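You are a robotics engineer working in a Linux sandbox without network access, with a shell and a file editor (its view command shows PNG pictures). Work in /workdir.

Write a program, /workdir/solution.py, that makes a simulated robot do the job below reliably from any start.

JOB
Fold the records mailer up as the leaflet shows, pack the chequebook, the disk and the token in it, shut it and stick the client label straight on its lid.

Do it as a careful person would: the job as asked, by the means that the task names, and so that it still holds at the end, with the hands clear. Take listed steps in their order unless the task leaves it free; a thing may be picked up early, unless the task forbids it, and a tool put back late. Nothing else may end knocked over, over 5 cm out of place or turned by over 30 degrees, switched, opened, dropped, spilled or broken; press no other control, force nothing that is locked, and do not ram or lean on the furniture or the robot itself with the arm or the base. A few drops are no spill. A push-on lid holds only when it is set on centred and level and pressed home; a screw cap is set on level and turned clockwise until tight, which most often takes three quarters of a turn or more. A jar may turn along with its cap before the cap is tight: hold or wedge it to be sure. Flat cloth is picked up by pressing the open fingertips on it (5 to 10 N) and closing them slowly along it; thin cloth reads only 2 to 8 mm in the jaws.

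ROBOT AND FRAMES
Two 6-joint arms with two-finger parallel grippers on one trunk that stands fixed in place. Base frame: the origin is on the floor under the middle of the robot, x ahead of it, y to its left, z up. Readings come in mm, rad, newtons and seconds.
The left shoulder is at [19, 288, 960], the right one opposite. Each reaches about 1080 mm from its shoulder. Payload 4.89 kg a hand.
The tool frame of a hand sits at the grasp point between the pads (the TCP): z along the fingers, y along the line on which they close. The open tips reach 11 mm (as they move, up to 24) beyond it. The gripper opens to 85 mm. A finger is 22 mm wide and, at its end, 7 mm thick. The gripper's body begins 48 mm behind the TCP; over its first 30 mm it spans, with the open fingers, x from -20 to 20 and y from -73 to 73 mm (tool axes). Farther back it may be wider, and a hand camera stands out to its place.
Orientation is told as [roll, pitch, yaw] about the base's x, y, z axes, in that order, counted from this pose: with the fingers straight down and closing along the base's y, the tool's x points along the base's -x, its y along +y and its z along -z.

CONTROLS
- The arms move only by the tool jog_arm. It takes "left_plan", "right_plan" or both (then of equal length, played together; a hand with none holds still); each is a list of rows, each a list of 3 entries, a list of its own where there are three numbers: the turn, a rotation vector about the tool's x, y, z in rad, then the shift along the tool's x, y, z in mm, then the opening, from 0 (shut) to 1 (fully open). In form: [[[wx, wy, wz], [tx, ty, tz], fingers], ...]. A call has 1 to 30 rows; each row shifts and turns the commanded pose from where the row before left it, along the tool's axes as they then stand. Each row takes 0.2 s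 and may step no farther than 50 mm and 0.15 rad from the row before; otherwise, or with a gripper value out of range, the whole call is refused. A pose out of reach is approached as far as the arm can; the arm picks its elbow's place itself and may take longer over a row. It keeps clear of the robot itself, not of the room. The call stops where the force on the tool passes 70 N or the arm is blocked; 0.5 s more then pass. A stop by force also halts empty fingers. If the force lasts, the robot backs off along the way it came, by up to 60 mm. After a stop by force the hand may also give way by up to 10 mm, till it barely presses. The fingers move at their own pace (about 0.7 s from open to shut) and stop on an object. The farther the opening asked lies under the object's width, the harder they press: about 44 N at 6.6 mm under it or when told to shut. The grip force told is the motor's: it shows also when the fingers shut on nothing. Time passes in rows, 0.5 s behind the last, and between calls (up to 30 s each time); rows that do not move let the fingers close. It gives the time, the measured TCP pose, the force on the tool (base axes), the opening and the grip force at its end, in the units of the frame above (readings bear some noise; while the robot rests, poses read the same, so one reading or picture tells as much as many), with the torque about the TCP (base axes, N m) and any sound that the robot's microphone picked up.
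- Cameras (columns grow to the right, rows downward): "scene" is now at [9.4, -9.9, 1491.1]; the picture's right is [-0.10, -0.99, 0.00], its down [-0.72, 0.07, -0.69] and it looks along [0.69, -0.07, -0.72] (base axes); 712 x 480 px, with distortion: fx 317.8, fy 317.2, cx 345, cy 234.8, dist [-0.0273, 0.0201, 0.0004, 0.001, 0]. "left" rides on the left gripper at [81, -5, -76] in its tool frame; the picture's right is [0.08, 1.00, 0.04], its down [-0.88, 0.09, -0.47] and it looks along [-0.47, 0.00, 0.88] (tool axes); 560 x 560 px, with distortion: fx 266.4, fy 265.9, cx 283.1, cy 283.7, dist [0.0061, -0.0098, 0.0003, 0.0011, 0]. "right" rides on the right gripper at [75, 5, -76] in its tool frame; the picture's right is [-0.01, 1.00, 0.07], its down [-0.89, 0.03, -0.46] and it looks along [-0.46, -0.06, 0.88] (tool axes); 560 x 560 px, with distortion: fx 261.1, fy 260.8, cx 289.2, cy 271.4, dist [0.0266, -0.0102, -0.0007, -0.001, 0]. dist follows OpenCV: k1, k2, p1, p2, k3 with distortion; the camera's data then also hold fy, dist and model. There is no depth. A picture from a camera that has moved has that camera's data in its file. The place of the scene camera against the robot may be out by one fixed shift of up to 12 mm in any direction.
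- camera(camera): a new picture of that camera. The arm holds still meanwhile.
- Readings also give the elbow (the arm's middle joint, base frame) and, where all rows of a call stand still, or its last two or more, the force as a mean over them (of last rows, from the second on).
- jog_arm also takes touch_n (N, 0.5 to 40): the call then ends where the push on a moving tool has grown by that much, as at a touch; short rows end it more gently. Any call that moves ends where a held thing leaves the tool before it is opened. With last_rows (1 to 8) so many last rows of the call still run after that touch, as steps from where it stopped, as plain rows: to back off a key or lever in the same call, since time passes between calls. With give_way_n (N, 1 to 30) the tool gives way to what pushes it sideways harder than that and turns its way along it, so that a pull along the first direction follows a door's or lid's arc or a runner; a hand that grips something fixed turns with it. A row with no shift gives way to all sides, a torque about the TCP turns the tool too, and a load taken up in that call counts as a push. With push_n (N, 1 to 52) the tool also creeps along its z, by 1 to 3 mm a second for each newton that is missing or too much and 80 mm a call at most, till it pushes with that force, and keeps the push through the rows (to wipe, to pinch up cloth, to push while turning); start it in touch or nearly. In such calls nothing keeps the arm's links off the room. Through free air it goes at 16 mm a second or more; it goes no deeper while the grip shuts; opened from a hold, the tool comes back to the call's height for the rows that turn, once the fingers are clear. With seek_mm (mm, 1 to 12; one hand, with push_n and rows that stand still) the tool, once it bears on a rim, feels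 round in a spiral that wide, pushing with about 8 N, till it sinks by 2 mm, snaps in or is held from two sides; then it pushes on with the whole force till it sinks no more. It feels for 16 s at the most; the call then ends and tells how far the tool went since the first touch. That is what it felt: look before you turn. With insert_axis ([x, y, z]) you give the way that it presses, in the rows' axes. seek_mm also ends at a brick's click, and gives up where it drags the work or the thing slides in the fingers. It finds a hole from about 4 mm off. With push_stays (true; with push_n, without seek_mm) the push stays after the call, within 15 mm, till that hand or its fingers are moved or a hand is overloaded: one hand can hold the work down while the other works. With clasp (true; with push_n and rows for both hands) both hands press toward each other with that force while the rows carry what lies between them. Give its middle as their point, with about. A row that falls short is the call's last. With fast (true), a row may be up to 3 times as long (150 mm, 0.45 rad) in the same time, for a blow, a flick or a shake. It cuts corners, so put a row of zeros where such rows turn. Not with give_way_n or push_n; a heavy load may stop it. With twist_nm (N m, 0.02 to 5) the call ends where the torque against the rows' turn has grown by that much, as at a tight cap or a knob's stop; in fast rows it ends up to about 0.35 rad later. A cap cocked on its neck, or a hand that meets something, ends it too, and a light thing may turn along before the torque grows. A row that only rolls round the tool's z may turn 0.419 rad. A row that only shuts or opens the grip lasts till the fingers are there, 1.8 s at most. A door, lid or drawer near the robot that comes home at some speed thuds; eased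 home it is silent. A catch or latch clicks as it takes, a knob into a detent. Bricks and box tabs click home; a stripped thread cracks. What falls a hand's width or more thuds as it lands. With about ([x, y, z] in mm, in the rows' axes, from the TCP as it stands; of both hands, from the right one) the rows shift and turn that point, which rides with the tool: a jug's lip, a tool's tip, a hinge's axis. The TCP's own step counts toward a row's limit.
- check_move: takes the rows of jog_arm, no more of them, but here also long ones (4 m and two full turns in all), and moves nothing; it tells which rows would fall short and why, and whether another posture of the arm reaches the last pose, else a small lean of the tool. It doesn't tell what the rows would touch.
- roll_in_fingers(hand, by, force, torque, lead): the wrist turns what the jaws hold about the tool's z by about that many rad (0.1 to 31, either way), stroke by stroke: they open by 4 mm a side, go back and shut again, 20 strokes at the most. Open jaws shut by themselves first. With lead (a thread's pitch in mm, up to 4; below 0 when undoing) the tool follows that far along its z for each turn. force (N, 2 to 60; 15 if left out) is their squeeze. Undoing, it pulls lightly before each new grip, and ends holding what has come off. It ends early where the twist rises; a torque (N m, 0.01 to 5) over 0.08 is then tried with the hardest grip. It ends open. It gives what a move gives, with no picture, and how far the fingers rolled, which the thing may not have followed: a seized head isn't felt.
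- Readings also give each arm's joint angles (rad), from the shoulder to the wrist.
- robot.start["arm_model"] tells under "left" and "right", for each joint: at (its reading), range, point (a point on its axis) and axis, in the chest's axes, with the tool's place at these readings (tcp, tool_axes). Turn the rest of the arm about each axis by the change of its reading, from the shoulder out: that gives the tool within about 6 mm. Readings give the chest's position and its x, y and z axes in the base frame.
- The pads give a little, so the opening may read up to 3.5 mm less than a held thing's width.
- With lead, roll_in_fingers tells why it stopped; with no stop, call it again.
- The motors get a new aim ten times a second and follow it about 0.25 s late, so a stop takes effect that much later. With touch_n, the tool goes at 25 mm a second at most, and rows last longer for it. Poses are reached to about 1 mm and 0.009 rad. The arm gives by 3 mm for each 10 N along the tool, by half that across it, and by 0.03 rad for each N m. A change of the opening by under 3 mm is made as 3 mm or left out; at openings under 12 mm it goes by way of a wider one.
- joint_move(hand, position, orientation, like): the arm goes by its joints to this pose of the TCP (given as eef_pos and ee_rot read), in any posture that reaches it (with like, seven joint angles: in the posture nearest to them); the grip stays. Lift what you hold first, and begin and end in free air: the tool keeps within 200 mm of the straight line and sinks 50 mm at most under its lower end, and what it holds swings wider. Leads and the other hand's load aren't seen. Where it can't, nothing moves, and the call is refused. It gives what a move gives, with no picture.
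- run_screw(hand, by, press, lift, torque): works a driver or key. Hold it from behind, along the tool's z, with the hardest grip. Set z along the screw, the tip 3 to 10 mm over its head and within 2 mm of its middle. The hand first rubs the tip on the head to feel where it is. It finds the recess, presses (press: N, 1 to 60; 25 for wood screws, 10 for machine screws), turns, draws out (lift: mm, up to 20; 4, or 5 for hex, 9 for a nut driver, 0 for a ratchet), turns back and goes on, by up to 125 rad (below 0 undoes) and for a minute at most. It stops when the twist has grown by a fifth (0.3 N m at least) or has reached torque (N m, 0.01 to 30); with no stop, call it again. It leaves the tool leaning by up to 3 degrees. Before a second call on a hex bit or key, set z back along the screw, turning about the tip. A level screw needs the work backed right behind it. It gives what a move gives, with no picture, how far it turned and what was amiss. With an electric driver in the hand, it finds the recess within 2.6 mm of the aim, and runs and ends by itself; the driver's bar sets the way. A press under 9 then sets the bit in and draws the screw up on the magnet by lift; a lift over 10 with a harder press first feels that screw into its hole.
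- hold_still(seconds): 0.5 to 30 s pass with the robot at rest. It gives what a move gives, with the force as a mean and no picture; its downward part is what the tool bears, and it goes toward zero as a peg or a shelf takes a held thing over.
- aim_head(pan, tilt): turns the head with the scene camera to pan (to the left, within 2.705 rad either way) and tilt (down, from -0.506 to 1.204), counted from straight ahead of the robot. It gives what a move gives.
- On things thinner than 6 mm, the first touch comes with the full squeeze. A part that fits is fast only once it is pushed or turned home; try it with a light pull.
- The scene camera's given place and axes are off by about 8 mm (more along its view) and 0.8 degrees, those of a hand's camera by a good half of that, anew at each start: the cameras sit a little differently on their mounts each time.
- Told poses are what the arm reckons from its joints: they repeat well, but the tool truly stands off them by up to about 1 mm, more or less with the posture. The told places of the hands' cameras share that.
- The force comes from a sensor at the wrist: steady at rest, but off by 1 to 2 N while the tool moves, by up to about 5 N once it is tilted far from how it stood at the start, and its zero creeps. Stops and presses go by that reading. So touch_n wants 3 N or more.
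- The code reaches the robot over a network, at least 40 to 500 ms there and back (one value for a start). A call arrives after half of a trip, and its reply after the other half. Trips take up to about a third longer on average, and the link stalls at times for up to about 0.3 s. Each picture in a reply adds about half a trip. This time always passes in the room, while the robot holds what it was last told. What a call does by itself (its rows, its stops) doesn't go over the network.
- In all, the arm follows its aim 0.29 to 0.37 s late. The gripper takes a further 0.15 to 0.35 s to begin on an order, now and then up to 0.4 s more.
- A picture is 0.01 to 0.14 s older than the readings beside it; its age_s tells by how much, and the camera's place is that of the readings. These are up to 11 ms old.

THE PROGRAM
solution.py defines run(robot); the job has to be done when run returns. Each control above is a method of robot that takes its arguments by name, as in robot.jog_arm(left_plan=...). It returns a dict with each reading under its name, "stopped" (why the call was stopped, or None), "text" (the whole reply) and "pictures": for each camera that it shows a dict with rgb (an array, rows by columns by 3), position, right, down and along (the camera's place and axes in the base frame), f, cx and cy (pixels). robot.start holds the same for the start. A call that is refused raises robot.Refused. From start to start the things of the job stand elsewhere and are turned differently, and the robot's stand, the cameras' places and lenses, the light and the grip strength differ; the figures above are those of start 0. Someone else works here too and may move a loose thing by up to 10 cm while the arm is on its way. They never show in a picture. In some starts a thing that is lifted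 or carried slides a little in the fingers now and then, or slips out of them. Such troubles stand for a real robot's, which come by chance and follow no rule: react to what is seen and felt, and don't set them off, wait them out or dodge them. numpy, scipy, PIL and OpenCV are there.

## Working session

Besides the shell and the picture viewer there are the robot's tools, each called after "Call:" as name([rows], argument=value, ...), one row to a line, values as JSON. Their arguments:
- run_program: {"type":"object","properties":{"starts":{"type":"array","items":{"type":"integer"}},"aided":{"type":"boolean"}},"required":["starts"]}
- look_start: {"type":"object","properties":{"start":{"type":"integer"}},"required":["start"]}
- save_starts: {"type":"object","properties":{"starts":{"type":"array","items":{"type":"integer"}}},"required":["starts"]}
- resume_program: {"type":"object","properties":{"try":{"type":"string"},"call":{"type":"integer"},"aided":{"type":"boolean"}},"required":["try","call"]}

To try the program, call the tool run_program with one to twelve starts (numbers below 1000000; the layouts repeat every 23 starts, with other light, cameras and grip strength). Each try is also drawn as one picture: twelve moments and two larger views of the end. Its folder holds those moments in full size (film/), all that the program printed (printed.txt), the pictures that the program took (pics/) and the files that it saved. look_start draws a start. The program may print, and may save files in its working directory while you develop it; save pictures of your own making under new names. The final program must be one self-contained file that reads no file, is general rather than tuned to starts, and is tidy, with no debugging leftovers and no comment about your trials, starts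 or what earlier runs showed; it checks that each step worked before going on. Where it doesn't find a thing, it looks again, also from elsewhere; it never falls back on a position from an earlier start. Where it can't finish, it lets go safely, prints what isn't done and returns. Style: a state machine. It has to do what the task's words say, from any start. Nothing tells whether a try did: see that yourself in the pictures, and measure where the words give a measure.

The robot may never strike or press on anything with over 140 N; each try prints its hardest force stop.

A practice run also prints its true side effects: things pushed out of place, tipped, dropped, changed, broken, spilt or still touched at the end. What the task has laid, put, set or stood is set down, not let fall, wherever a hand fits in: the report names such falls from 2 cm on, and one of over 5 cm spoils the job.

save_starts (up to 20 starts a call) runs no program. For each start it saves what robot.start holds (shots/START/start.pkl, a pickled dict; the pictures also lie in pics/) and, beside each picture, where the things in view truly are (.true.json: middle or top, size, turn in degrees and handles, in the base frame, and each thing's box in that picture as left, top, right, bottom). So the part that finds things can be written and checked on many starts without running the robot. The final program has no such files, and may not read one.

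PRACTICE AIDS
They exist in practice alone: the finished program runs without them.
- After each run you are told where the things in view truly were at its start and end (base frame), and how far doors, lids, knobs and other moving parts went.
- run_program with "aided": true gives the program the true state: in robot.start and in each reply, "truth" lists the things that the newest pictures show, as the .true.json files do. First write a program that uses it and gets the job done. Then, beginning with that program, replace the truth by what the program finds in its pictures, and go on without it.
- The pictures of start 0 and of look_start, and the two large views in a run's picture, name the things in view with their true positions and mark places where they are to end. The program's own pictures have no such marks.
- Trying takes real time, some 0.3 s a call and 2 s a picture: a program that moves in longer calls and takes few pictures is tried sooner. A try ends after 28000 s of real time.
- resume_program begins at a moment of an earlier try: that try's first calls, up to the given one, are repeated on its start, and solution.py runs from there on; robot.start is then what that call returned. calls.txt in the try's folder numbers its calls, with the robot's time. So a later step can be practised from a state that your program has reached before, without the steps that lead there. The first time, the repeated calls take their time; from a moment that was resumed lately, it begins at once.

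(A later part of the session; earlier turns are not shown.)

```bash
cd /workdir && cat src/a_geom.py src/b_arms.py src/d_eyes.py
```

```text
"""Fold the records mailer, pack it, shut it and label it."""
import re
from collections import Counter
from contextlib import suppress
from copy import copy
from itertools import product

import cv2
import numpy as np
from scipy.ndimage import gaussian_filter
from scipy.spatial.transform import Rotation

HANDS = ('left', 'right')
CAMERAS = ('scene', *HANDS)
SIDE = {'left': -1, 'right': 1}
OTHER = {'left': 'right', 'right': 'left'}
X, Y, Z = np.eye(3)
inv = np.linalg.inv


class Trouble(Exception):
    """A step has not worked."""


def require(condition, otherwise):
    if not condition:
        raise Trouble(otherwise)


# ---------------------------------------------------------------- geometry (mm, degrees)

def sin(a):
    return np.sin(np.radians(a))


def cos(a):
    return np.cos(np.radians(a))


def unit(v):
    return np.asarray(v, float) / np.linalg.norm(v)


def pose(R, p):
    T = np.eye(4)
    T[:3, :3], T[:3, 3] = R, p
    return T


def shift(x, y, z):
    return pose(np.eye(3), (x, y, z))


def turn(axis, angle, about=(0, 0, 0)):
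    R = Rotation.from_rotvec(unit(axis) * np.radians(angle)).as_matrix()
    return pose(R, np.asarray(about) - R @ about)


def level(x, y, z, yaw):
    return shift(x, y, z) @ turn(Z, yaw)


def yaw_of(T):
    return np.degrees(np.arctan2(T[1, 0], T[0, 0]))


def apply(T, points):
    return np.asarray(points, float) @ T[:3, :3].T + T[:3, 3]


def twist(A, B):
    return Rotation.from_matrix(A[:3, :3].T @ B[:3, :3]).as_rotvec()


def blend(A, B, s):
    R = A[:3, :3] @ Rotation.from_rotvec(twist(A, B) * s).as_matrix()
    return pose(R, A[:3, 3] + s * (B[:3, 3] - A[:3, 3]))


def apart(A, B):
    """Distance in mm and angle in rad between two poses."""
    return np.linalg.norm(A[:3, 3] - B[:3, 3]), np.linalg.norm(twist(A, B))


def tip_reach(gap):
    """How far the fingertips stand beyond the TCP at this opening."""
    return 23.8 - 0.9425 * (56.96 - np.sqrt(57.15 ** 2 - (gap / 2 - 4.93) ** 2))


def tool(point, lean=(0, 0), camera=-X, gap=0, at=(0, 0)):
    """TCP pose that puts the place `at` of the fingertips' end on `point`.

    The wrist leans by `lean` toward +x and +y; the hand's camera faces `camera`.
    """
    z = -unit([*np.tan(np.radians(lean)), 1])
    x = unit(camera - z * (np.asarray(camera) @ z))
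    R = np.column_stack([x, np.cross(z, x), z])
    return pose(R, np.asarray(point, float) - R @ (*at, tip_reach(gap)))


def touching(point, normal, lean, camera):
    """TCP pose in which the shut fingertips touch a face with this outward normal."""
    R = tool(point, lean, camera)[:3, :3]
    stand_off = np.abs(normal @ R[:, :2]) @ (11, 7)
    return tool(np.asarray(point) + normal * stand_off, lean, camera)


# ---------------------------------------------------------------- the arms

ARM_STIFFNESS = 2.5        # N for each mm that a hand is held off its aim
WRIST = (0, 0, -242)       # in the tool's frame
WRIST_REACH = 860          # from the arm's base, at desk height


class Arms:
    """Moves the hands through poses given in the base frame."""

    def __init__(self, robot):
        self.robot = robot
        self.reply = robot.start
        self.gap = {h: min(85.0, robot.start[h + '_finger_gap']) for h in HANDS}
        self.aim = {h: self.pose(h) for h in HANDS}
        self.pressing, self.carrying = set(), set()
        self.last_moved = HANDS[0]
        self.clicks = 0
        model, chest = robot.start['arm_model'], robot.start['chest position']
        self.base = {h: np.add(model[h]['point'][0], chest)[:2] for h in HANDS}

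    def pose(self, hand):
        R = Rotation.from_euler('xyz', self.reply[hand + '_ee_rot']).as_matrix()
        return pose(R @ np.diag([-1.0, 1.0, -1.0]), self.reply[hand + '_eef_pos'])

    def tips(self, hand):
        return apply(self.pose(hand), (0, 0, tip_reach(self.opening(hand))))

    def force(self, hand):
        return np.array(self.reply[hand + '_contact_force'])

    def moment(self, hand):
        return np.array(self.reply[hand + '_moment'])

    def opening(self, hand):
        return self.reply[hand + '_finger_gap']

    def stroke(self, hand, way, step=20, rad=0.14, rest=0, **options):
        """Go on from the last aim through `way`: poses, and openings for the rows after them."""
        self.pressing.discard(hand)
        self.last_moved = hand
        rows, last = [], self.aim[hand]
        for goal in way:
            if np.ndim(goal) == 0:
                self.gap[hand] = float(goal)
                continue
            n = max(1, int(np.ceil(max(np.divide(apart(last, goal), (step, rad))))))
            rows += [(blend(last, goal, (i + 1) / n), self.gap[hand]) for i in range(n)]
            last = goal
        rows += [(last, self.gap[hand])] * rest
        while rows:
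            plan = []
            for goal, gap in rows[:30]:
                move = inv(self.aim[hand]) @ goal
                plan.append([twist(self.aim[hand], goal).round(6).tolist(), move[:3, 3].round(4).tolist(), gap / 85])
                self.aim[hand] = goal
            self.reply = self.robot.jog_arm(**{hand + '_plan': plan}, **options)
            stop = self.reply['stopped']
            self.clicks += ''.join(re.findall('heard:.*', self.reply['text'])).count('click')
            self.aim[OTHER[hand]] = self.pose(OTHER[hand])
            if stop or 'push_n' in options:
                self.aim[hand] = self.pose(hand)
            if not stop:
                rows = rows[30:]
            elif 'left the tool' in stop and hand not in self.carrying:
                left_over = [w for goal, gap in rows[int(re.search(r'row (\d+)', stop)[1]) - 1:] for w in (gap, goal)]
                return self.stroke(hand, left_over, 49, 0.149, **options)
            elif 'left the tool' in stop:
                self.carrying.discard(hand)
                raise Trouble(f'the {hand} hand lost what it held')
            elif 'touch_n' in options:
                return True
            else:
                raise Trouble(stop)
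        return False

    def travel(self, hand, way, step=45):
        """Move through free air."""
        if hand in self.pressing:
            self.nudge(hand, 22 * Z)
        self.aim[hand] = self.pose(hand)
        before, goal = [self.aim[hand], *(w for w in way if np.ndim(w))][-2:]
        length = apart(before, goal)[0]
        easing = [blend(goal, before, d / length) for d in (40, 18, 6) if d < length]
        self.stroke(hand, way[:-1] + easing + [goal], step)
        if apart(self.aim[hand], self.pose(hand))[0] > 2:
            goal, self.aim[hand] = self.aim[hand], self.pose(hand)
            self.stroke(hand, [goal], step)
        if apart(self.aim[hand], self.pose(hand))[0] > 8:
            raise Trouble(f'the {hand} hand fell short of its place')

    def nudge(self, hand, by, **options):
        return self.stroke(hand, [shift(*by) @ self.aim[hand]], **options)

    def grip(self, hand, gap):
        self.stroke(hand, [gap], rest=2)
        return self.opening(hand)

    def release(self, hand, by):
        self.carrying.discard(hand)
        self.grip(hand, min(85, self.opening(hand) + by))

    def feel_down(self, hand, depth, force=3.5, step=3):
        """Lower the hand till it touches; tells whether it did."""
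        return self.nudge(hand, -depth * Z, step=step, touch_n=force)

    def press(self, hand, force):
        """Press straight down from just over a surface, till this hand is moved again."""
        options = dict(push_n=force, insert_axis=(-self.aim[hand][2, :3]).tolist(), push_stays=True)
        unloaded = self.force(hand)
        self.stroke(hand, [], rest=8, **options)
        drag = (self.force(hand) - unloaded) * (1, 1, 0)
        if np.linalg.norm(drag) > 3:
            self.nudge(hand, drag / ARM_STIFFNESS, step=2, rest=3, **options)
        self.pressing.add(hand)



# ---------------------------------------------------------------- finding things

ITEM_SIZES = {'chequebook': (91, 53, 15), 'disk': (86, 53, 16), 'token': (70, 42, 16)}
DESK_LEVEL = shift(800, 0, 740)            # where the search for the blank begins
NEUTRAL_TINT = (0.015, 0.05)               # midway between card and desk pad, without a colour cast
ORIGIN = values_of(np.eye(4))


def block(size):
    return np.ones((size, size), np.uint8)


def closed(image, width):
    """The image with all dips filled that are narrower than `width` pixels."""
    return cv2.morphologyEx(cv2.medianBlur(image.astype(np.float32), 3), cv2.MORPH_CLOSE, block(2 * int(width / 2) + 1))


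class Eyes:
    """Finds the things of the job. The flat blank on its blue pad is the gauge for places and colours."""

    def __init__(self, robot):
        self.robot = robot
        self.mounts = {camera: np.zeros(6) for camera in CAMERAS}
        self.tints = {}
        self.pad = None

    def shot(self, camera):
        return Shot(camera, self.robot.camera(camera=camera)['pictures'][camera], self.mounts[camera])

    def on_pad(self, shot):
        return shot.mask(pad_shape(values_of(self.pad)), -3)

    def warmth(self, shot):
        """0 for the pad's tint, 1 for the card's."""
        card, pad = self.tints[shot.camera]
        return (shot.tint - pad) @ (card - pad) / max((card - pad) @ (card - pad), 1e-3)

    def find_blank(self):
        """The flat blank's rough place, and with it the pad's, from the head's camera."""
        shot = self.shot('scene')
        warm = shot.tint.sum(-1)
        warm = np.clip(warm - np.median(warm), -0.5, 0.5)
        contrast, blank = shot.search(warm, mailer_shape(ORIGIN), DESK_LEVEL, (1400, 1800), 8, range(0, 360, 6), 30)
        require(contrast > 0.25, 'the flat mailer is not in view')
        slabs = mailer_shape(values_of(blank))
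        self.tints['scene'] = shot.tint_of(shot.mask(slabs, -2)), shot.tint_of(shot.mask(slabs, 8) & ~shot.mask(slabs, 3))
        fit = self.fit_blank([shot], blank, dict(x=50, y=50, z=30, yaw=10))
        blank = place_of(fit.refine((8, 6, 4, 3, 3)))
        blue = np.maximum(ramp(self.warmth(shot), 0.45, 0.15), shot.mask(mailer_shape(fit.values), 2))
        contrast, self.pad = shot.search(blue, pad_shape(ORIGIN), shift(*blank[:3, 3]), (1400, 1400), 10, range(-90, 90, 3), 30)
        require(fit.match > 0.6 and contrast > 0.5, 'the flat mailer and its pad are not in full view')
        return blank

    def fit_blank(self, shots, blank, spread):
        return Fit(mailer_shape, values_of(blank), spread, shots, lambda shot: ramp(self.warmth(shot), 0.3, 0.85))

    def calibrate(self, shots, blank, doubt):
        """Place the blank, the pad and the cameras' mounts so that all shots agree; `doubt` is that of the height."""
        slabs = mailer_shape(values_of(blank))
        for camera in CAMERAS:
            self.tints[camera] = np.mean([(shot.tint_of(shot.mask(slabs, -3)), shot.tint_of(self.on_pad(shot) & ~shot.mask(slabs, 3)))
                                          for shot in shots if shot.camera == camera], 0)
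        fit = self.fit_blank(shots, blank, dict(x=50, y=50, z=doubt, yaw=10))
        blank = place_of(fit.refine((30, 24, 18, 12, 8, 6, 4, 3, 3, 3), CAMERAS))
        require(fit.match > 0.6, 'the cameras do not agree on the flat mailer')
        fit = Fit(pad_shape, dict(values_of(self.pad), z=blank[2, 3]), dict(x=50, y=50, yaw=10), shots,
                  lambda shot: ramp(self.warmth(shot), 0.45, 0.15))
        self.pad = place_of(fit.refine((30, 20, 12, 8, 5, 3)))
        return blank

    def desk_edge(self, shot):
        """The x, in the pad's frame, at which the desk ends toward the robot."""
        strip = self.pad @ level(-570, 0, -PAD_THICKNESS, 180)
        view = shot.from_above(np.dstack([shot.light, 3 * shot.tint]), strip, (330, 400), 5)
        change = np.linalg.norm(np.median(view[:, 3:] - view[:, :-3], 0), axis=-1)
        return -417 - 5 * np.argmax(np.append(change, 1) > 0.12)

    def card(self, shot, slabs):
        """How like the mailer each pixel is: warm in tint, and of a colour that the desk beside it lacks."""
        warm, near = ramp(self.warmth(shot), 0.45, 0.8), shot.mask(slabs, 45)
        card = near & (warm > 0.9) & (self.on_pad(shot) | shot.mask(slabs, -4))
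        desk = near & (warm > 0.3) & ~card & ~shot.mask(slabs, 6)
        colours = np.dstack([(shot.light - 2.5) / 0.1, (shot.tint - self.tints[shot.camera][0] + 0.3) / 0.025])
        bins = np.clip(colours, 0, 31).astype(int) @ (32 ** 2, 32, 1)
        of_card, of_desk = (gaussian_filter(np.bincount(bins[part], minlength=32 ** 3).reshape(32, 32, 32) * 1.0, 0.7).ravel()
                            for part in (card, desk))
        return warm * cv2.GaussianBlur(((of_card + 0.5) / (of_card + of_desk + 0.7))[bins], (0, 0), 0.8)

    def mailer(self, box, folds, loose, cameras):
        """The mailer's fit, from where it was last seen; the creases in `loose` may stand well off `folds`."""
        guess, shots = dict(folds, tilt=0, rock=0, **values_of(box)), [self.shot(camera) for camera in cameras]
        spread = dict({name: 10 if name in loose else 1 for name in CREASES}, x=20, y=20, yaw=10, tilt=0.7)
        if 0 < folds['back wall'] < 45:
            spread['rock'] = 8             # the lid may outweigh the rest
        fits = []
        for _ in range(4):
            fit = Fit(mailer_shape, guess, spread, shots, lambda shot: self.card(shot, mailer_shape(guess)))
            place = place_of(fit.refine((20, 14, 10, 7, 5, 4, 3, 3)))
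            fits.append(fit)
            if fit.match < 0.45:
                guess = fit.slide((40, 20, 20, 10, 10, 5))
            elif apart(place, place_of(guess))[0] > 12:
                guess = dict(guess, **values_of(place))
            else:
                return fit
        fit = max(fits, key=lambda fit: fit.match)
        require(fit.match > 0.33, 'the mailer does not look as it should')
        return fit

    def marks(self, shot, name, scale):
        """Each thing that the item is known by: a shape, how like it each pixel is, and its grain in mm.

        The chequebook is green and the disk red. The token may be no yellower than the desk, and glare may hide its keypad.
        """
        red, yellow = np.moveaxis(shot.tint - np.mean(self.tints[shot.camera], 0) + NEUTRAL_TINT, -1, 0)
        paints = {'chequebook': ramp(np.minimum(-red, yellow + 0.05), 0.05, 0.4),
                  'disk': ramp(red - np.clip(yellow / 2, 0, 0.3), 0.15, 0.5) * ramp(shot.rgb @ (1, -1, 0), 25, 60)}
        if name == 'token':
            yellow = np.maximum(yellow - abs(red), 0)
            yield keypad_shape, ramp(closed(yellow, 20 * scale) - yellow, 0.03, 0.3), 2
            others = cv2.dilate(ramp(sum(paints.values()), 0.05, 0.45), block(5))
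            busy = cv2.morphologyEx(shot.light, cv2.MORPH_GRADIENT, block(9 if shot.camera == 'scene' else 15))
            wood = np.clip(np.percentile(yellow, 85), 0.1, 0.25)
            paints['token'] = ramp(yellow - wood, 0, 0.3) * ramp(busy, 0.15, 0.4) * (1 - others)
        for shape in (item_shape, cover_shape) if name == 'chequebook' else (item_shape,):
            yield shape, closed(paints[name], 16 * scale), 4

    def item(self, shot, name, plane, size):
        """The item's values, if the shot shows it standing on this patch of the plane."""
        length, width, height = ITEM_SIZES[name]
        unplaced, top = dict(ORIGIN, length=length, width=width, height=height), shift(0, 0, 0.9 * height) @ plane
        fits = []
        for shape, like, grain in self.marks(shot, name, shot.focus[0] / apart(shot.eye(), plane)[0]):
            contrast, place = shot.search(like, shape(unplaced), top, size, grain, range(0, 180, 3 * grain), grain ** 2)
            guess = {**unplaced, **values_of(place), 'z': plane[2, 3]}
            fit = Fit(shape, guess, dict(x=20, y=20, yaw=20, length=4, width=grain - 1), [shot], lambda _: like)
            fit.refine((2.5 * grain, 2 * grain, 4, 4, 3))
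            if contrast > 0.17 and fit.match > 0.5:
                fits.append(fit)
        return max(fits, key=lambda fit: fit.match).values if fits else None

    def dispenser(self):
        """The rough place of the label, at the front of the dispenser's dark body."""
        shot = self.shot('scene')
        on_pad = self.on_pad(shot)
        dark = ramp(shot.rgb[..., 2] / np.median(shot.rgb[on_pad, 2]), 0.75, 0.55) * on_pad
        contrast, body = shot.search(dark, [slab(centred(90, 150), 0, 0)], self.pad @ shift(0, 0, 35), PAD_SIZE, 5, [0], 25)
        require(contrast > 0.4, 'the label dispenser is not in view')
        away = unit((body - shot.eye())[:3, 3] * (1, 1, 0))
        return shift(*45 * away) @ body @ shift(0, -70, 35)

    def label(self, shots, outline, near, span, **spread):
        """The label's values, if it lies within `span` of the values `near`; `outline` is the part that stands out."""
        def shape(values, outline=outline):
            return [apply(label_frame(values), slab(outline, 0, 0))]

        def white(shot):
            return np.log(shot.rgb.min(-1) + 10)

        def paper(shot):
            face = shot.mask(shape(guess, 0.85 * LABEL))
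            return np.maximum(face, ramp(white(shot) - np.percentile(np.append(white(shot)[face], 0), 80), -0.45, -0.1))
        last = shots[-1]
        ground = cv2.morphologyEx(white(last), cv2.MORPH_CLOSE, block(7))
        score = ramp(ground - np.median(ground[self.on_pad(last)]), 0, 0.7)
        contrast, place = last.search(score, [slab(LABEL, 0, 0)], label_frame(near), (100 + 2 * span,) * 2, 2, [0], 12)
        dx, dy = (place - label_frame(near))[:2, 3]
        guess = dict(near, x=near['x'] + dx, y=near['y'] + dy)
        fit = Fit(shape, guess, dict(spread, x=20, y=20, yaw=10), shots, paper)
        fit.refine((12, 8, 6, 4, 3, 3))
        return fit.values if contrast > 0.2 and fit.match > 0.55 else None
```

Call:
run_program(starts=[110,111,112,113,114,115,116,117,118,119,120,121])

```text
start 110: the program ran to its end; ended at 719 s after 387 calls; force stops 0; side effects: none; picture: runs/076_start110/film.png
truly, at the start (base frame, mm): records mailer middle [767.0, -358.0, 750.0], turned -57.0 degrees; chequebook middle [773.0, -20.0, 756.0], turned -72.0 degrees; records mailer inside top [770.0, -356.0, 751.0], turned -57.0 degrees; disk middle [527.0, -90.0, 757.0], turned -100.0 degrees; token middle [675.0, -11.0, 756.0], turned 37.0 degrees; client label middle [1036.0, -447.0, 819.0], turned -47.0 degrees; records mailer front wall middle [689.0, -408.0, 750.0], turned to 0.0 degrees (shut 90.0, open 0.0); records mailer left front ear middle [628.0, -312.0, 750.0], turned to -0.0 degrees (shut 90.0, open 0.0); records mailer right front ear middle [751.0, -503.0, 750.0], turned to -0.0 degrees (shut 90.0, open 0.0); records mailer left outer wall middle [699.0, -252.0, 750.0], turned to 0.0 degrees (shut 90.0, open 0.0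); records mailer left wall top middle [679.0, -221.0, 750.0], turned to -0.0 degrees (shut 90.0, open 0.0); records mailer right outer wall middle [835.0, -463.0, 750.0], turned to 0.0 degrees (shut 90.0, open 0.0); records mailer left inner wall middle [658.0, -189.0, 750.0], turned to -0.0 degrees (shut 90.0, open 0.0); records mailer right wall top middle [856.0, -495.0, 750.0], turned to -0.0 degrees (shut 90.0, open 0.0); records mailer back wall middle [846.0, -307.0, 750.0], turned to -0.0 degrees (shut 90.0, open 0.0); blue desk pad middle [837.0, -298.0, 746.0], turned -47.0 degrees
truly, at the end (base frame, mm): client label middle [651.0, -158.0, 819.0], turned -90.0 degrees; records mailer left wall top middle [644.0, -51.0, 819.0], turned to 93.8 degrees (shut 90.0, open 0.0); records mailer right wall top middle [647.0, -227.0, 819.0], turned to 92.9 degrees (shut 90.0, open 0.0); records mailer right front ear middle [614.0, -227.0, 783.0], turned to 89.5 degrees (shut 90.0, open 0.0); records mailer left lid wing middle [646.0, -59.0, 791.0], turned to 89.1 degrees (shut 90.0, open 0.0); records mailer left outer wall middle [644.0, -48.0, 784.0], turned to 89.6 degrees (shut 90.0, open 0.0); records mailer right lid wing middle [648.0, -219.0, 791.0], turned to 89.2 degrees (shut 90.0, open 0.0); records mailer right outer wall middle [647.0, -230.0, 784.0], turned to 89.6 degrees (shut 90.0, open 0.0); records mailer left inner wall middle [644.0, -55.0, 784.0], turned to 85.6 degrees (shut 90.0, open 0.0); records mailer right inner wall middle [647.0, -223.0, 784.0], turned to 86.5 degrees (shut 90.0, open 0.0); records mailer lid middle [646.0, -139.0, 816.0], turned to 91.5 degrees (shut 90.0, open 0.0); records mailer front wall middle [586.0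, -140.0, 784.0], turned to 89.4 degrees (shut 90.0, open 0.0); records mailer tuck flap middle [589.0, -140.0, 783.0], turned to 88.1 degrees (shut 90.0, open 0.0); records mailer back wall middle [704.0, -138.0, 784.0], turned to 90.8 degrees (shut 90.0, open 0.0); blue desk pad middle [838.0, -298.0, 746.0], turned -47.0 degrees
truly, parts that move: records mailer front wall turns from 90 (shut) to 0 (open) degrees: 0 at the start, 0 to 161.3 on the way, 89.4 at the end; records mailer left front ear turns from 90 (shut) to 0 (open) degrees: -0 at the start, -75.5 to 168.3 on the way, 89.5 at the end; records mailer right front ear turns from 90 (shut) to 0 (open) degrees: -0 at the start, -75.5 to 172 on the way, 89.5 at the end; records mailer left outer wall turns from 90 (shut) to 0 (open) degrees: 0 at the start, 0 to 90.3 on the way, 89.6 at the end; records mailer left wall top turns from 90 (shut) to 0 (open) degrees: -0 at the start, -0 to 99.6 on the way, 93.8 at the end; records mailer right outer wall turns from 90 (shut) to 0 (open) degrees: 0 at the start, 0 to 90.4 on the way, 89.6 at the end; records mailer left inner wall turns from 90 (shut) to 0 (open) degrees: -0 at the start, -0 to 111.1 on the way, 85.6 at the end; records mailer right wall top turns from 90 (shut) to 0 (open) degrees: -0 at the start, -0 to 94.9 on the way, 92.9 at the end

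start 111: the program ran to its end; ended at 810 s after 431 calls; force stops 0; side effects: none; picture: runs/076_start111/film.png
truly, at the start (base frame, mm): records mailer middle [800.0, -362.0, 735.0], turned -52.0 degrees; chequebook middle [846.0, -72.0, 741.0], turned -21.0 degrees; records mailer inside top [803.0, -359.0, 736.0], turned -52.0 degrees; disk middle [578.0, -99.0, 741.0], turned 103.0 degrees; token middle [757.0, 44.0, 741.0], turned -24.0 degrees; client label middle [1058.0, -464.0, 804.0], turned -50.0 degrees; records mailer left front ear middle [657.0, -330.0, 735.0], turned to -0.0 degrees (shut 90.0, open 0.0); records mailer front wall middle [727.0, -420.0, 735.0], turned to 0.0 degrees (shut 90.0, open 0.0); records mailer right front ear middle [798.0, -508.0, 735.0], turned to -0.0 degrees (shut 90.0, open 0.0); records mailer left inner wall middle [675.0, -205.0, 735.0], turned to -0.0 degrees (shut 90.0, open 0.0); records mailer left outer wall middle [722.0, -264.0, 735.0], turned to 0.0 degrees (shut 90.0, open 0.0); records mailer left wall top middle [698.0, -234.0, 735.0], turned to -0.0 degrees (shut 90.0, open 0.0)
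truly, at the end (base frame, mm): client label middle [701.0, -155.0, 803.0], turned -95.0 degrees; records mailer left wall top middle [704.0, -48.0, 804.0], turned to 94.2 degrees (shut 90.0, open 0.0); records mailer right wall top middle [691.0, -223.0, 804.0], turned to 93.4 degrees (shut 90.0, open 0.0); records mailer left lid wing middle [705.0, -56.0, 776.0], turned to 89.0 degrees (shut 90.0, open 0.0); records mailer left outer wall middle [704.0, -45.0, 770.0], turned to 89.6 degrees (shut 90.0, open 0.0); records mailer right lid wing middle [693.0, -215.0, 776.0], turned to 89.1 degrees (shut 90.0, open 0.0); records mailer right outer wall middle [690.0, -226.0, 770.0], turned to 89.6 degrees (shut 90.0, open 0.0); records mailer left inner wall middle [704.0, -52.0, 769.0], turned to 85.3 degrees (shut 90.0, open 0.0); records mailer right inner wall middle [691.0, -219.0, 770.0], turned to 86.0 degrees (shut 90.0, open 0.0); records mailer lid middle [698.0, -136.0, 802.0], turned to 91.5 degrees (shut 90.0, open 0.0); records mailer front wall middle [638.0, -131.0, 769.0], turned to 89.4 degrees (shut 90.0, open 0.0); records mailer back wall middle [756.0, -140.0, 770.0], turned to 90.8 degrees (shut 90.0, open 0.0); blue desk pad middle [869.0, -304.0, 731.0], turned -50.0 degrees
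truly, parts that move: records mailer left front ear turns from 90 (shut) to 0 (open) degrees: -0 at the start, -78.7 to 170.3 on the way, 89.5 at the end; records mailer front wall turns from 90 (shut) to 0 (open) degrees: 0 at the start, 0 to 161.7 on the way, 89.4 at the end; records mailer right front ear turns from 90 (shut) to 0 (open) degrees: -0 at the start, -78.7 to 172 on the way, 89.5 at the end; records mailer left inner wall turns from 90 (shut) to 0 (open) degrees: -0 at the start, -0 to 116.8 on the way, 85.3 at the end; records mailer left outer wall turns from 90 (shut) to 0 (open) degrees: 0 at the start, 0 to 90.4 on the way, 89.6 at the end; records mailer left wall top turns from 90 (shut) to 0 (open) degrees: -0 at the start, -0 to 99 on the way, 94.2 at the end; records mailer left back ear turns from 90 (shut) to 0 (open) degrees: 0 at the start, -73.8 to 168.2 on the way, 89.5 at the end; records mailer back wall turns from 90 (shut) to 0 (open) degrees: -0 at the start, -0.5 to 160.5 on the way, 90.8 at the end
clear_space: the right hand lost what it held
clear_space: the right hand lost what it held
pack: the fingers had no room beside the token

start 112: the program ran to its end; ended at 783 s after 384 calls; force stops 0; side effects: none; picture: runs/076_start112/film.png
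truly, at the start (base frame, mm): records mailer middle [810.0, -427.0, 734.0], turned -49.0 degrees; chequebook middle [818.0, -116.0, 740.0], turned 62.0 degrees; records mailer inside top [813.0, -425.0, 736.0], turned -49.0 degrees; disk middle [558.0, -117.0, 741.0], turned 6.0 degrees; token middle [732.0, -41.0, 741.0], turned 153.0 degrees; client label middle [1022.0, -527.0, 803.0], turned -50.0 degrees; records mailer left front ear middle [666.0, -401.0, 734.0], turned to -0.0 degrees (shut 90.0, open 0.0); records mailer front wall middle [739.0, -488.0, 734.0], turned to 0.0 degrees (shut 90.0, open 0.0); records mailer left wall top middle [703.0, -304.0, 734.0], turned to -0.0 degrees (shut 90.0, open 0.0); records mailer left outer wall middle [728.0, -332.0, 734.0], turned to 0.0 degrees (shut 90.0, open 0.0); records mailer left inner wall middle [679.0, -276.0, 734.0], turned to -0.0 degrees (shut 90.0, open 0.0); records mailer right front ear middle [815.0, -574.0, 734.0], turned to -0.0 degrees (shut 90.0, open 0.0); blue desk pad middle [829.0, -369.0, 731.0], turned -50.0 degrees; records mailer left back ear middle [805.0, -281.0, 734.0], turned to 0.0 degrees (shut 90.0, open 0.0)
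truly, at the end (base frame, mm): client label middle [655.0, -221.0, 803.0], turned -93.0 degrees; records mailer left wall top middle [657.0, -114.0, 803.0], turned to 94.1 degrees (shut 90.0, open 0.0); records mailer right wall top middle [647.0, -289.0, 803.0], turned to 92.7 degrees (shut 90.0, open 0.0); records mailer left lid wing middle [658.0, -122.0, 775.0], turned to 89.1 degrees (shut 90.0, open 0.0); records mailer right lid wing middle [649.0, -281.0, 775.0], turned to 89.2 degrees (shut 90.0, open 0.0); records mailer left outer wall middle [657.0, -110.0, 769.0], turned to 89.6 degrees (shut 90.0, open 0.0); records mailer right outer wall middle [646.0, -292.0, 769.0], turned to 89.6 degrees (shut 90.0, open 0.0); records mailer left inner wall middle [656.0, -117.0, 769.0], turned to 85.4 degrees (shut 90.0, open 0.0); records mailer right inner wall middle [647.0, -285.0, 769.0], turned to 86.7 degrees (shut 90.0, open 0.0); records mailer lid middle [652.0, -201.0, 801.0], turned to 91.5 degrees (shut 90.0, open 0.0); records mailer front wall middle [592.0, -198.0, 768.0], turned to 89.4 degrees (shut 90.0, open 0.0); records mailer tuck flap middle [595.0, -198.0, 767.0], turned to 88.1 degrees (shut 90.0, open 0.0); records mailer back wall middle [710.0, -205.0, 769.0], turned to 90.8 degrees (shut 90.0, open 0.0); blue desk pad middle [830.0, -370.0, 731.0], turned -50.0 degrees
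truly, parts that move: records mailer left front ear turns from 90 (shut) to 0 (open) degrees: -0 at the start, -78.2 to 169.7 on the way, 89.5 at the end; records mailer front wall turns from 90 (shut) to 0 (open) degrees: 0 at the start, 0 to 161.5 on the way, 89.4 at the end; records mailer left wall top turns from 90 (shut) to 0 (open) degrees: -0 at the start, -0 to 97.9 on the way, 94.1 at the end; records mailer left outer wall turns from 90 (shut) to 0 (open) degrees: 0 at the start, 0 to 90.4 on the way, 89.6 at the end; records mailer left inner wall turns from 90 (shut) to 0 (open) degrees: -0 at the start, -0 to 108.3 on the way, 85.4 at the end; records mailer right front ear turns from 90 (shut) to 0 (open) degrees: -0 at the start, -78.2 to 167.1 on the way, 89.5 at the end; records mailer left back ear turns from 90 (shut) to 0 (open) degrees: 0 at the start, -74.9 to 167.4 on the way, 89.5 at the end; records mailer back wall turns from 90 (shut) to 0 (open) degrees: -0 at the start, -0.5 to 160.6 on the way, 90.8 at the end

start 113: the program ran to its end; ended at 940 s after 509 calls; force stops 0; side effects: none; picture: runs/076_start113/film.png
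truly, at the start (base frame, mm): records mailer middle [729.0, -474.0, 734.0], turned -41.0 degrees; chequebook middle [610.0, -216.0, 740.0], turned -62.0 degrees; records mailer inside top [732.0, -471.0, 736.0], turned -41.0 degrees; disk middle [577.0, -84.0, 739.0], turned 129.0 degrees; token middle [681.0, -71.0, 741.0], turned -69.0 degrees; client label middle [998.0, -547.0, 803.0], turned -45.0 degrees; records mailer left front ear middle [583.0, -468.0, 734.0], turned to -0.0 degrees (shut 90.0, open 0.0); records mailer left inner wall middle [578.0, -342.0, 734.0], turned to -0.0 degrees (shut 90.0, open 0.0); records mailer left wall top middle [606.0, -366.0, 734.0], turned to -0.0 degrees (shut 90.0, open 0.0); records mailer left outer wall middle [634.0, -391.0, 734.0], turned to 0.0 degrees (shut 90.0, open 0.0); records mailer front wall middle [668.0, -544.0, 734.0], turned to 0.0 degrees (shut 90.0, open 0.0); records mailer left back ear middle [704.0, -329.0, 734.0], turned to 0.0 degrees (shut 90.0, open 0.0); records mailer back wall middle [791.0, -403.0, 734.0], turned to -0.0 degrees (shut 90.0, open 0.0); blue desk pad middle [792.0, -407.0, 731.0], turned -45.0 degrees; records mailer right front ear middle [755.0, -618.0, 734.0], turned to -0.0 degrees (shut 90.0, open 0.0)
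truly, at the end (base frame, mm): client label middle [605.0, -280.0, 803.0], turned -87.0 degrees; records mailer left wall top middle [596.0, -173.0, 803.0], turned to 94.2 degrees (shut 90.0, open 0.0); records mailer right wall top middle [604.0, -348.0, 803.0], turned to 93.0 degrees (shut 90.0, open 0.0); records mailer left lid wing middle [598.0, -181.0, 775.0], turned to 89.1 degrees (shut 90.0, open 0.0); records mailer right lid wing middle [605.0, -340.0, 775.0], turned to 89.1 degrees (shut 90.0, open 0.0); records mailer left outer wall middle [596.0, -170.0, 769.0], turned to 89.6 degrees (shut 90.0, open 0.0); records mailer right outer wall middle [604.0, -351.0, 769.0], turned to 89.6 degrees (shut 90.0, open 0.0); records mailer left inner wall middle [596.0, -177.0, 769.0], turned to 85.2 degrees (shut 90.0, open 0.0); records mailer right inner wall middle [604.0, -344.0, 769.0], turned to 86.4 degrees (shut 90.0, open 0.0); records mailer lid middle [601.0, -261.0, 801.0], turned to 91.5 degrees (shut 90.0, open 0.0); records mailer front wall middle [541.0, -263.0, 768.0], turned to 89.4 degrees (shut 90.0, open 0.0); records mailer tuck flap middle [544.0, -263.0, 767.0], turned to 88.1 degrees (shut 90.0, open 0.0); records mailer back wall middle [659.0, -258.0, 769.0], turned to 90.8 degrees (shut 90.0, open 0.0); blue desk pad middle [793.0, -407.0, 731.0], turned -45.0 degrees
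truly, parts that move: records mailer left front ear turns from 90 (shut) to 0 (open) degrees: -0 at the start, -73.4 to 172 on the way, 89.5 at the end; records mailer left inner wall turns from 90 (shut) to 0 (open) degrees: -0 at the start, -0.1 to 112.7 on the way, 85.2 at the end; records mailer left wall top turns from 90 (shut) to 0 (open) degrees: -0 at the start, -0.1 to 98.6 on the way, 94.2 at the end; records mailer left outer wall turns from 90 (shut) to 0 (open) degrees: 0 at the start, 0 to 90.4 on the way, 89.6 at the end; records mailer front wall turns from 90 (shut) to 0 (open) degrees: 0 at the start, -0.1 to 160.7 on the way, 89.4 at the end; records mailer left back ear turns from 90 (shut) to 0 (open) degrees: 0 at the start, -63.6 to 167.2 on the way, 89.5 at the end; records mailer back wall turns from 90 (shut) to 0 (open) degrees: -0 at the start, -0.6 to 158.3 on the way, 90.8 at the end; records mailer right front ear turns from 90 (shut) to 0 (open) degrees: -0 at the start, -73.4 to 172 on the way, 89.5 at the end
break_creases: the right hand lost what it held
break_creases: the right hand lost what it held
break_creases: the right hand lost what it held
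break_creases: the right hand lost what it held
fetch_blank: the right hand lost what it held

start 114: the program ran to its end; ended at 557 s after 271 calls; force stops 0; side effects: none; picture: runs/076_start114/film.png
truly, at the start (base frame, mm): records mailer middle [826.0, -272.0, 735.0], turned -1.0 degrees; chequebook middle [483.0, -172.0, 741.0], turned 61.0 degrees; records mailer inside top [826.0, -268.0, 736.0], turned -1.0 degrees; disk middle [523.0, -37.0, 742.0], turned 0.0 degrees; token middle [627.0, -10.0, 741.0], turned 77.0 degrees; client label middle [1079.0, -157.0, 804.0], turned -4.0 degrees; records mailer left inner wall middle [625.0, -270.0, 735.0], turned to -0.0 degrees (shut 90.0, open 0.0); records mailer left wall top middle [663.0, -271.0, 735.0], turned to -0.0 degrees (shut 90.0, open 0.0); records mailer left front ear middle [711.0, -363.0, 735.0], turned to -0.0 degrees (shut 90.0, open 0.0); records mailer left outer wall middle [701.0, -271.0, 735.0], turned to 0.0 degrees (shut 90.0, open 0.0); mailer leaflet middle [848.0, 191.0, 862.0], turned -8.0 degrees; records mailer left back ear middle [713.0, -179.0, 735.0], turned to 0.0 degrees (shut 90.0, open 0.0); records mailer left lid wing middle [723.0, -86.0, 735.0], turned to 0.0 degrees (shut 90.0, open 0.0); records mailer front wall middle [825.0, -365.0, 735.0], turned to 0.0 degrees (shut 90.0, open 0.0); records mailer tuck flap middle [829.0, 1.0, 735.0], turned to -0.0 degrees (shut 90.0, open 0.0)
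truly, at the end (base frame, mm): records mailer middle [583.0, -199.0, 747.0], turned -63.0 degrees; chequebook middle [317.0, -264.0, 737.0], turned 86.0 degrees; records mailer inside top [587.0, -197.0, 748.0], turned -63.0 degrees; disk middle [324.0, -165.0, 738.0], turned 86.0 degrees; token middle [330.0, -72.0, 737.0], turned 86.0 degrees; client label middle [1080.0, -156.0, 804.0], turned -4.0 degrees; records mailer front wall middle [508.0, -238.0, 781.0], turned to 26.4 degrees (shut 90.0, open 0.0); records mailer left front ear middle [457.0, -136.0, 780.0], turned to 0.0 degrees (shut 90.0, open 0.0); records mailer right front ear middle [560.0, -339.0, 780.0], turned to 0.0 degrees (shut 90.0, open 0.0); records mailer left outer wall middle [526.0, -87.0, 747.0], turned to 0.1 degrees (shut 90.0, open 0.0); records mailer left wall top middle [509.0, -54.0, 748.0], turned to -0.0 degrees (shut 90.0, open 0.0); records mailer left inner wall middle [492.0, -20.0, 748.0], turned to -0.0 degrees (shut 90.0, open 0.0); records mailer right outer wall middle [640.0, -311.0, 748.0], turned to 0.5 degrees (shut 90.0, open 0.0); records mailer right wall top middle [657.0, -345.0, 748.0], turned to -0.2 degrees (shut 90.0, open 0.0); records mailer back wall middle [666.0, -157.0, 735.0], turned to 12.5 degrees (shut 90.0, open 0.0); records mailer right inner wall middle [674.0, -378.0, 748.0], turned to -0.2 degrees (shut 90.0, open 0.0)
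truly, parts that move: records mailer left inner wall turns from 90 (shut) to 0 (open) degrees: -0 at the start, -0 to -0 on the way, -0 at the end; records mailer left wall top turns from 90 (shut) to 0 (open) degrees: -0 at the start, -0 to -0 on the way, -0 at the end; records mailer left front ear turns from 90 (shut) to 0 (open) degrees: -0 at the start, -0 to -0 on the way, 0 at the end; records mailer left outer wall turns from 90 (shut) to 0 (open) degrees: 0 at the start, 0 to 0.7 on the way, 0.1 at the end; records mailer left back ear turns from 90 (shut) to 0 (open) degrees: 0 at the start, 0 to 0 on the way, 0 at the end; records mailer left lid wing turns from 90 (shut) to 0 (open) degrees: 0 at the start, 0 to 0.3 on the way, 0.3 at the end; records mailer front wall turns from 90 (shut) to 0 (open) degrees: 0 at the start, 0 to 50.6 on the way, 26.4 at the end; records mailer tuck flap turns from 90 (shut) to 0 (open) degrees: -0 at the start, -0 to -0 on the way, -0 at the end
break_creases: the left hand fell short of its place
break_creases: the left hand fell short of its place
break_creases: the left hand fell short of its place
break_creases: the left hand fell short of its place
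break_creases: the left hand fell short of its place
break_creases: the left hand fell short of its place
Not done: fold the mailer, pack the chequebook, pack the disk, pack the token, shut the mailer, stick the label on

start 115: the program ran to its end; ended at 824 s after 377 calls; force stops 0; side effects: none; picture: runs/076_start115/film.png
truly, at the start (base frame, mm): records mailer middle [799.0, -316.0, 738.0], turned -46.0 degrees; chequebook middle [737.0, -42.0, 744.0], turned 91.0 degrees; records mailer inside top [802.0, -313.0, 740.0], turned -46.0 degrees; disk middle [522.0, -40.0, 743.0], turned 8.0 degrees; token middle [807.0, 28.0, 745.0], turned 142.0 degrees; client label middle [1080.0, -372.0, 807.0], turned -40.0 degrees; records mailer front wall middle [733.0, -380.0, 738.0], turned to 0.0 degrees (shut 90.0, open 0.0); records mailer left front ear middle [654.0, -298.0, 738.0], turned to -0.0 degrees (shut 90.0, open 0.0); records mailer right front ear middle [813.0, -461.0, 738.0], turned to -0.0 degrees (shut 90.0, open 0.0); records mailer left outer wall middle [712.0, -225.0, 738.0], turned to -0.0 degrees (shut 90.0, open 0.0); records mailer left wall top middle [686.0, -198.0, 738.0], turned to -0.0 degrees (shut 90.0, open 0.0); records mailer left inner wall middle [660.0, -172.0, 738.0], turned to -0.0 degrees (shut 90.0, open 0.0); records mailer right outer wall middle [887.0, -406.0, 738.0], turned to 0.0 degrees (shut 90.0, open 0.0); records mailer right wall top middle [913.0, -433.0, 738.0], turned to -0.0 degrees (shut 90.0, open 0.0); records mailer left back ear middle [786.0, -170.0, 738.0], turned to 0.0 degrees (shut 90.0, open 0.0); records mailer back wall middle [867.0, -250.0, 738.0], turned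 to -0.0 degrees (shut 90.0, open 0.0)
truly, at the end (base frame, mm): client label middle [665.0, -136.0, 807.0], turned -84.0 degrees; records mailer right wall top middle [668.0, -205.0, 807.0], turned to 93.0 degrees (shut 90.0, open 0.0); records mailer left wall top middle [650.0, -31.0, 807.0], turned to 93.8 degrees (shut 90.0, open 0.0); records mailer right lid wing middle [669.0, -198.0, 779.0], turned to 89.2 degrees (shut 90.0, open 0.0); records mailer left lid wing middle [652.0, -39.0, 779.0], turned to 89.1 degrees (shut 90.0, open 0.0); records mailer right outer wall middle [668.0, -209.0, 773.0], turned to 89.6 degrees (shut 90.0, open 0.0); records mailer left outer wall middle [649.0, -28.0, 773.0], turned to 89.6 degrees (shut 90.0, open 0.0); records mailer right inner wall middle [668.0, -202.0, 773.0], turned to 86.4 degrees (shut 90.0, open 0.0); records mailer left inner wall middle [650.0, -35.0, 773.0], turned to 85.6 degrees (shut 90.0, open 0.0); records mailer lid middle [659.0, -118.0, 805.0], turned to 91.5 degrees (shut 90.0, open 0.0); records mailer front wall middle [600.0, -124.0, 773.0], turned to 89.4 degrees (shut 90.0, open 0.0); records mailer tuck flap middle [603.0, -124.0, 772.0], turned to 88.1 degrees (shut 90.0, open 0.0); records mailer back wall middle [717.0, -112.0, 773.0], turned to 90.8 degrees (shut 90.0, open 0.0); blue desk pad middle [865.0, -248.0, 735.0], turned -40.0 degrees
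truly, parts that move: records mailer front wall turns from 90 (shut) to 0 (open) degrees: 0 at the start, 0 to 161.4 on the way, 89.4 at the end; records mailer left front ear turns from 90 (shut) to 0 (open) degrees: -0 at the start, -78.1 to 172 on the way, 89.5 at the end; records mailer right front ear turns from 90 (shut) to 0 (open) degrees: -0 at the start, -78.1 to 170.9 on the way, 89.5 at the end; records mailer left outer wall turns from 90 (shut) to 0 (open) degrees: -0 at the start, -0 to 90.3 on the way, 89.6 at the end; records mailer left wall top turns from 90 (shut) to 0 (open) degrees: -0 at the start, -0 to 94.5 on the way, 93.8 at the end; records mailer left inner wall turns from 90 (shut) to 0 (open) degrees: -0 at the start, -0 to 109.1 on the way, 85.6 at the end; records mailer right outer wall turns from 90 (shut) to 0 (open) degrees: 0 at the start, 0 to 90.4 on the way, 89.6 at the end; records mailer right wall top turns from 90 (shut) to 0 (open) degrees: -0 at the start, -0 to 94.9 on the way, 93 at the end

start 116: the program ran to its end; ended at 846 s after 425 calls; force stops 0; side effects: none; picture: runs/076_start116/film.png
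truly, at the start (base frame, mm): records mailer middle [808.0, -531.0, 746.0], turned -46.0 degrees; chequebook middle [828.0, -116.0, 752.0], turned -53.0 degrees; records mailer inside top [811.0, -528.0, 747.0], turned -46.0 degrees; disk middle [632.0, -71.0, 751.0], turned -55.0 degrees; token middle [723.0, -212.0, 752.0], turned 56.0 degrees; client label middle [1048.0, -563.0, 815.0], turned -48.0 degrees; records mailer left front ear middle [663.0, -513.0, 746.0], turned to -0.0 degrees (shut 90.0, open 0.0); records mailer front wall middle [741.0, -595.0, 746.0], turned to 0.0 degrees (shut 90.0, open 0.0); records mailer left wall top middle [695.0, -413.0, 746.0], turned to -0.0 degrees (shut 90.0, open 0.0); records mailer left outer wall middle [721.0, -440.0, 746.0], turned to -0.0 degrees (shut 90.0, open 0.0); records mailer left inner wall middle [669.0, -386.0, 746.0], turned to -0.0 degrees (shut 90.0, open 0.0); records mailer right front ear middle [821.0, -677.0, 746.0], turned to -0.0 degrees (shut 90.0, open 0.0); records mailer left back ear middle [796.0, -385.0, 746.0], turned to 0.0 degrees (shut 90.0, open 0.0)
truly, at the end (base frame, mm): client label middle [664.0, -274.0, 814.0], turned -89.0 degrees; records mailer left wall top middle [658.0, -168.0, 814.0], turned to 94.1 degrees (shut 90.0, open 0.0); records mailer right wall top middle [660.0, -343.0, 815.0], turned to 92.6 degrees (shut 90.0, open 0.0); records mailer left lid wing middle [660.0, -175.0, 787.0], turned to 89.1 degrees (shut 90.0, open 0.0); records mailer right lid wing middle [661.0, -335.0, 787.0], turned to 89.2 degrees (shut 90.0, open 0.0); records mailer left outer wall middle [658.0, -164.0, 780.0], turned to 89.6 degrees (shut 90.0, open 0.0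); records mailer right outer wall middle [660.0, -346.0, 780.0], turned to 89.6 degrees (shut 90.0, open 0.0); records mailer left inner wall middle [658.0, -171.0, 780.0], turned to 85.3 degrees (shut 90.0, open 0.0); records mailer right inner wall middle [660.0, -339.0, 780.0], turned to 86.8 degrees (shut 90.0, open 0.0); records mailer lid middle [660.0, -255.0, 812.0], turned to 91.5 degrees (shut 90.0, open 0.0); records mailer front wall middle [600.0, -256.0, 780.0], turned to 89.4 degrees (shut 90.0, open 0.0); records mailer tuck flap middle [603.0, -256.0, 779.0], turned to 88.1 degrees (shut 90.0, open 0.0); records mailer back wall middle [718.0, -255.0, 780.0], turned to 90.8 degrees (shut 90.0, open 0.0); blue desk pad middle [851.0, -413.0, 742.0], turned -48.0 degrees
truly, parts that move: records mailer left front ear turns from 90 (shut) to 0 (open) degrees: -0 at the start, -73.9 to 172 on the way, 89.5 at the end; records mailer front wall turns from 90 (shut) to 0 (open) degrees: 0 at the start, -0.2 to 160.8 on the way, 89.4 at the end; records mailer left wall top turns from 90 (shut) to 0 (open) degrees: -0 at the start, -0.1 to 99.9 on the way, 94.1 at the end; records mailer left outer wall turns from 90 (shut) to 0 (open) degrees: -0 at the start, -0 to 90.4 on the way, 89.6 at the end; records mailer left inner wall turns from 90 (shut) to 0 (open) degrees: -0 at the start, -0 to 112.2 on the way, 85.3 at the end; records mailer right front ear turns from 90 (shut) to 0 (open) degrees: -0 at the start, -73.9 to 167.3 on the way, 89.5 at the end; records mailer left back ear turns from 90 (shut) to 0 (open) degrees: 0 at the start, -71.5 to 167 on the way, 89.5 at the end; records mailer back wall turns from 90 (shut) to 0 (open) degrees: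 -0 at the start, -0.6 to 160.1 on the way, 90.8 at the end
break_creases: the right hand lost what it held

start 117: the program ran to its end; ended at 916 s after 408 calls; force stops 0; side effects: none; picture: runs/076_start117/film.png
truly, at the start (base frame, mm): records mailer middle [799.0, -291.0, 740.0], turned -44.0 degrees; chequebook middle [730.0, -24.0, 746.0], turned 120.0 degrees; records mailer inside top [802.0, -288.0, 741.0], turned -44.0 degrees; disk middle [613.0, -78.0, 746.0], turned -136.0 degrees; token middle [705.0, 85.0, 746.0], turned 134.0 degrees; client label middle [1079.0, -345.0, 809.0], turned -40.0 degrees; records mailer left front ear middle [654.0, -277.0, 740.0], turned to -0.0 degrees (shut 90.0, open 0.0); records mailer front wall middle [734.0, -357.0, 740.0], turned to 0.0 degrees (shut 90.0, open 0.0); records mailer left outer wall middle [710.0, -203.0, 740.0], turned to 0.0 degrees (shut 90.0, open 0.0); records mailer left wall top middle [683.0, -177.0, 740.0], turned to -0.0 degrees (shut 90.0, open 0.0); records mailer left inner wall middle [656.0, -151.0, 740.0], turned to -0.0 degrees (shut 90.0, open 0.0); records mailer right front ear middle [817.0, -436.0, 740.0], turned to -0.0 degrees (shut 90.0, open 0.0); records mailer left back ear middle [782.0, -145.0, 740.0], turned to 0.0 degrees (shut 90.0, open 0.0); records mailer right outer wall middle [889.0, -378.0, 740.0], turned to 0.0 degrees (shut 90.0, open 0.0)
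truly, at the end (base frame, mm): client label middle [661.0, -105.0, 809.0], turned -80.0 degrees; records mailer left wall top middle [639.0, -1.0, 809.0], turned to 94.4 degrees (shut 90.0, open 0.0); records mailer right wall top middle [669.0, -174.0, 809.0], turned to 93.1 degrees (shut 90.0, open 0.0); records mailer left lid wing middle [641.0, -8.0, 781.0], turned to 89.1 degrees (shut 90.0, open 0.0); records mailer left outer wall middle [638.0, 2.0, 775.0], turned to 89.6 degrees (shut 90.0, open 0.0); records mailer left inner wall middle [639.0, -5.0, 775.0], turned to 85.0 degrees (shut 90.0, open 0.0); records mailer right lid wing middle [669.0, -166.0, 781.0], turned to 89.1 degrees (shut 90.0, open 0.0); records mailer right outer wall middle [669.0, -177.0, 775.0], turned to 89.6 degrees (shut 90.0, open 0.0); records mailer right inner wall middle [668.0, -170.0, 775.0], turned to 86.3 degrees (shut 90.0, open 0.0); records mailer lid middle [654.0, -87.0, 807.0], turned to 91.5 degrees (shut 90.0, open 0.0); records mailer front wall middle [595.0, -97.0, 774.0], turned to 89.4 degrees (shut 90.0, open 0.0); records mailer tuck flap middle [598.0, -97.0, 773.0], turned to 88.1 degrees (shut 90.0, open 0.0); records mailer back wall middle [711.0, -77.0, 775.0], turned to 90.8 degrees (shut 90.0, open 0.0); blue desk pad middle [862.0, -223.0, 736.0], turned -40.0 degrees
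truly, parts that move: records mailer left front ear turns from 90 (shut) to 0 (open) degrees: -0 at the start, -74.6 to 172 on the way, 89.5 at the end; records mailer front wall turns from 90 (shut) to 0 (open) degrees: 0 at the start, 0 to 160.9 on the way, 89.4 at the end; records mailer left outer wall turns from 90 (shut) to 0 (open) degrees: 0 at the start, 0 to 90.4 on the way, 89.6 at the end; records mailer left wall top turns from 90 (shut) to 0 (open) degrees: -0 at the start, -0 to 99.8 on the way, 94.4 at the end; records mailer left inner wall turns from 90 (shut) to 0 (open) degrees: -0 at the start, -0 to 111.6 on the way, 85 at the end; records mailer right front ear turns from 90 (shut) to 0 (open) degrees: -0 at the start, -74.6 to 170.3 on the way, 89.5 at the end; records mailer left back ear turns from 90 (shut) to 0 (open) degrees: 0 at the start, -61.5 to 165.2 on the way, 89.5 at the end; records mailer right outer wall turns from 90 (shut) to 0 (open) degrees: 0 at the start, 0 to 90.4 on the way, 89.6 at the end
clear_space: the right hand lost what it held

start 118: the program ran to its end; ended at 743 s after 395 calls; force stops 0; side effects: none; picture: runs/076_start118/film.png
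truly, at the start (base frame, mm): records mailer middle [806.0, -287.0, 750.0], turned -48.0 degrees; chequebook middle [573.0, -12.0, 756.0], turned -35.0 degrees; records mailer inside top [809.0, -285.0, 751.0], turned -48.0 degrees; disk middle [827.0, 7.0, 757.0], turned -19.0 degrees; token middle [719.0, 108.0, 756.0], turned -41.0 degrees; client label middle [1079.0, -349.0, 819.0], turned -42.0 degrees; records mailer left front ear middle [661.0, -264.0, 750.0], turned to -0.0 degrees (shut 90.0, open 0.0); records mailer front wall middle [736.0, -349.0, 750.0], turned to 0.0 degrees (shut 90.0, open 0.0); records mailer left outer wall middle [722.0, -194.0, 750.0], turned to 0.0 degrees (shut 90.0, open 0.0); records mailer left wall top middle [697.0, -165.0, 750.0], turned to -0.0 degrees (shut 90.0, open 0.0); records mailer right front ear middle [812.0, -434.0, 750.0], turned to -0.0 degrees (shut 90.0, open 0.0); records mailer left inner wall middle [672.0, -137.0, 750.0], turned to -0.0 degrees (shut 90.0, open 0.0); records mailer right outer wall middle [889.0, -381.0, 750.0], turned to 0.0 degrees (shut 90.0, open 0.0); records mailer left back ear middle [799.0, -141.0, 750.0], turned to 0.0 degrees (shut 90.0, open 0.0); blue desk pad middle [865.0, -221.0, 746.0], turned -42.0 degrees; records mailer back wall middle [876.0, -225.0, 750.0], turned to -0.0 degrees (shut 90.0, open 0.0)
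truly, at the end (base frame, mm): client label middle [679.0, -103.0, 819.0], turned -84.0 degrees; records mailer right wall top middle [681.0, -172.0, 819.0], turned to 93.2 degrees (shut 90.0, open 0.0); records mailer left wall top middle [664.0, 2.0, 819.0], turned to 93.9 degrees (shut 90.0, open 0.0); records mailer right front ear middle [648.0, -175.0, 783.0], turned to 89.5 degrees (shut 90.0, open 0.0); records mailer right lid wing middle [682.0, -164.0, 791.0], turned to 89.1 degrees (shut 90.0, open 0.0); records mailer left lid wing middle [666.0, -5.0, 791.0], turned to 89.1 degrees (shut 90.0, open 0.0); records mailer left outer wall middle [663.0, 6.0, 785.0], turned to 89.6 degrees (shut 90.0, open 0.0); records mailer right outer wall middle [681.0, -176.0, 785.0], turned to 89.6 degrees (shut 90.0, open 0.0); records mailer right inner wall middle [681.0, -168.0, 785.0], turned to 86.2 degrees (shut 90.0, open 0.0); records mailer left inner wall middle [664.0, -1.0, 785.0], turned to 85.4 degrees (shut 90.0, open 0.0); records mailer lid middle [673.0, -85.0, 817.0], turned to 91.5 degrees (shut 90.0, open 0.0); records mailer front wall middle [613.0, -91.0, 784.0], turned to 89.4 degrees (shut 90.0, open 0.0); records mailer tuck flap middle [616.0, -90.0, 783.0], turned to 88.1 degrees (shut 90.0, open 0.0); records mailer back wall middle [730.0, -79.0, 785.0], turned to 90.8 degrees (shut 90.0, open 0.0); blue desk pad middle [866.0, -221.0, 746.0], turned -42.0 degrees
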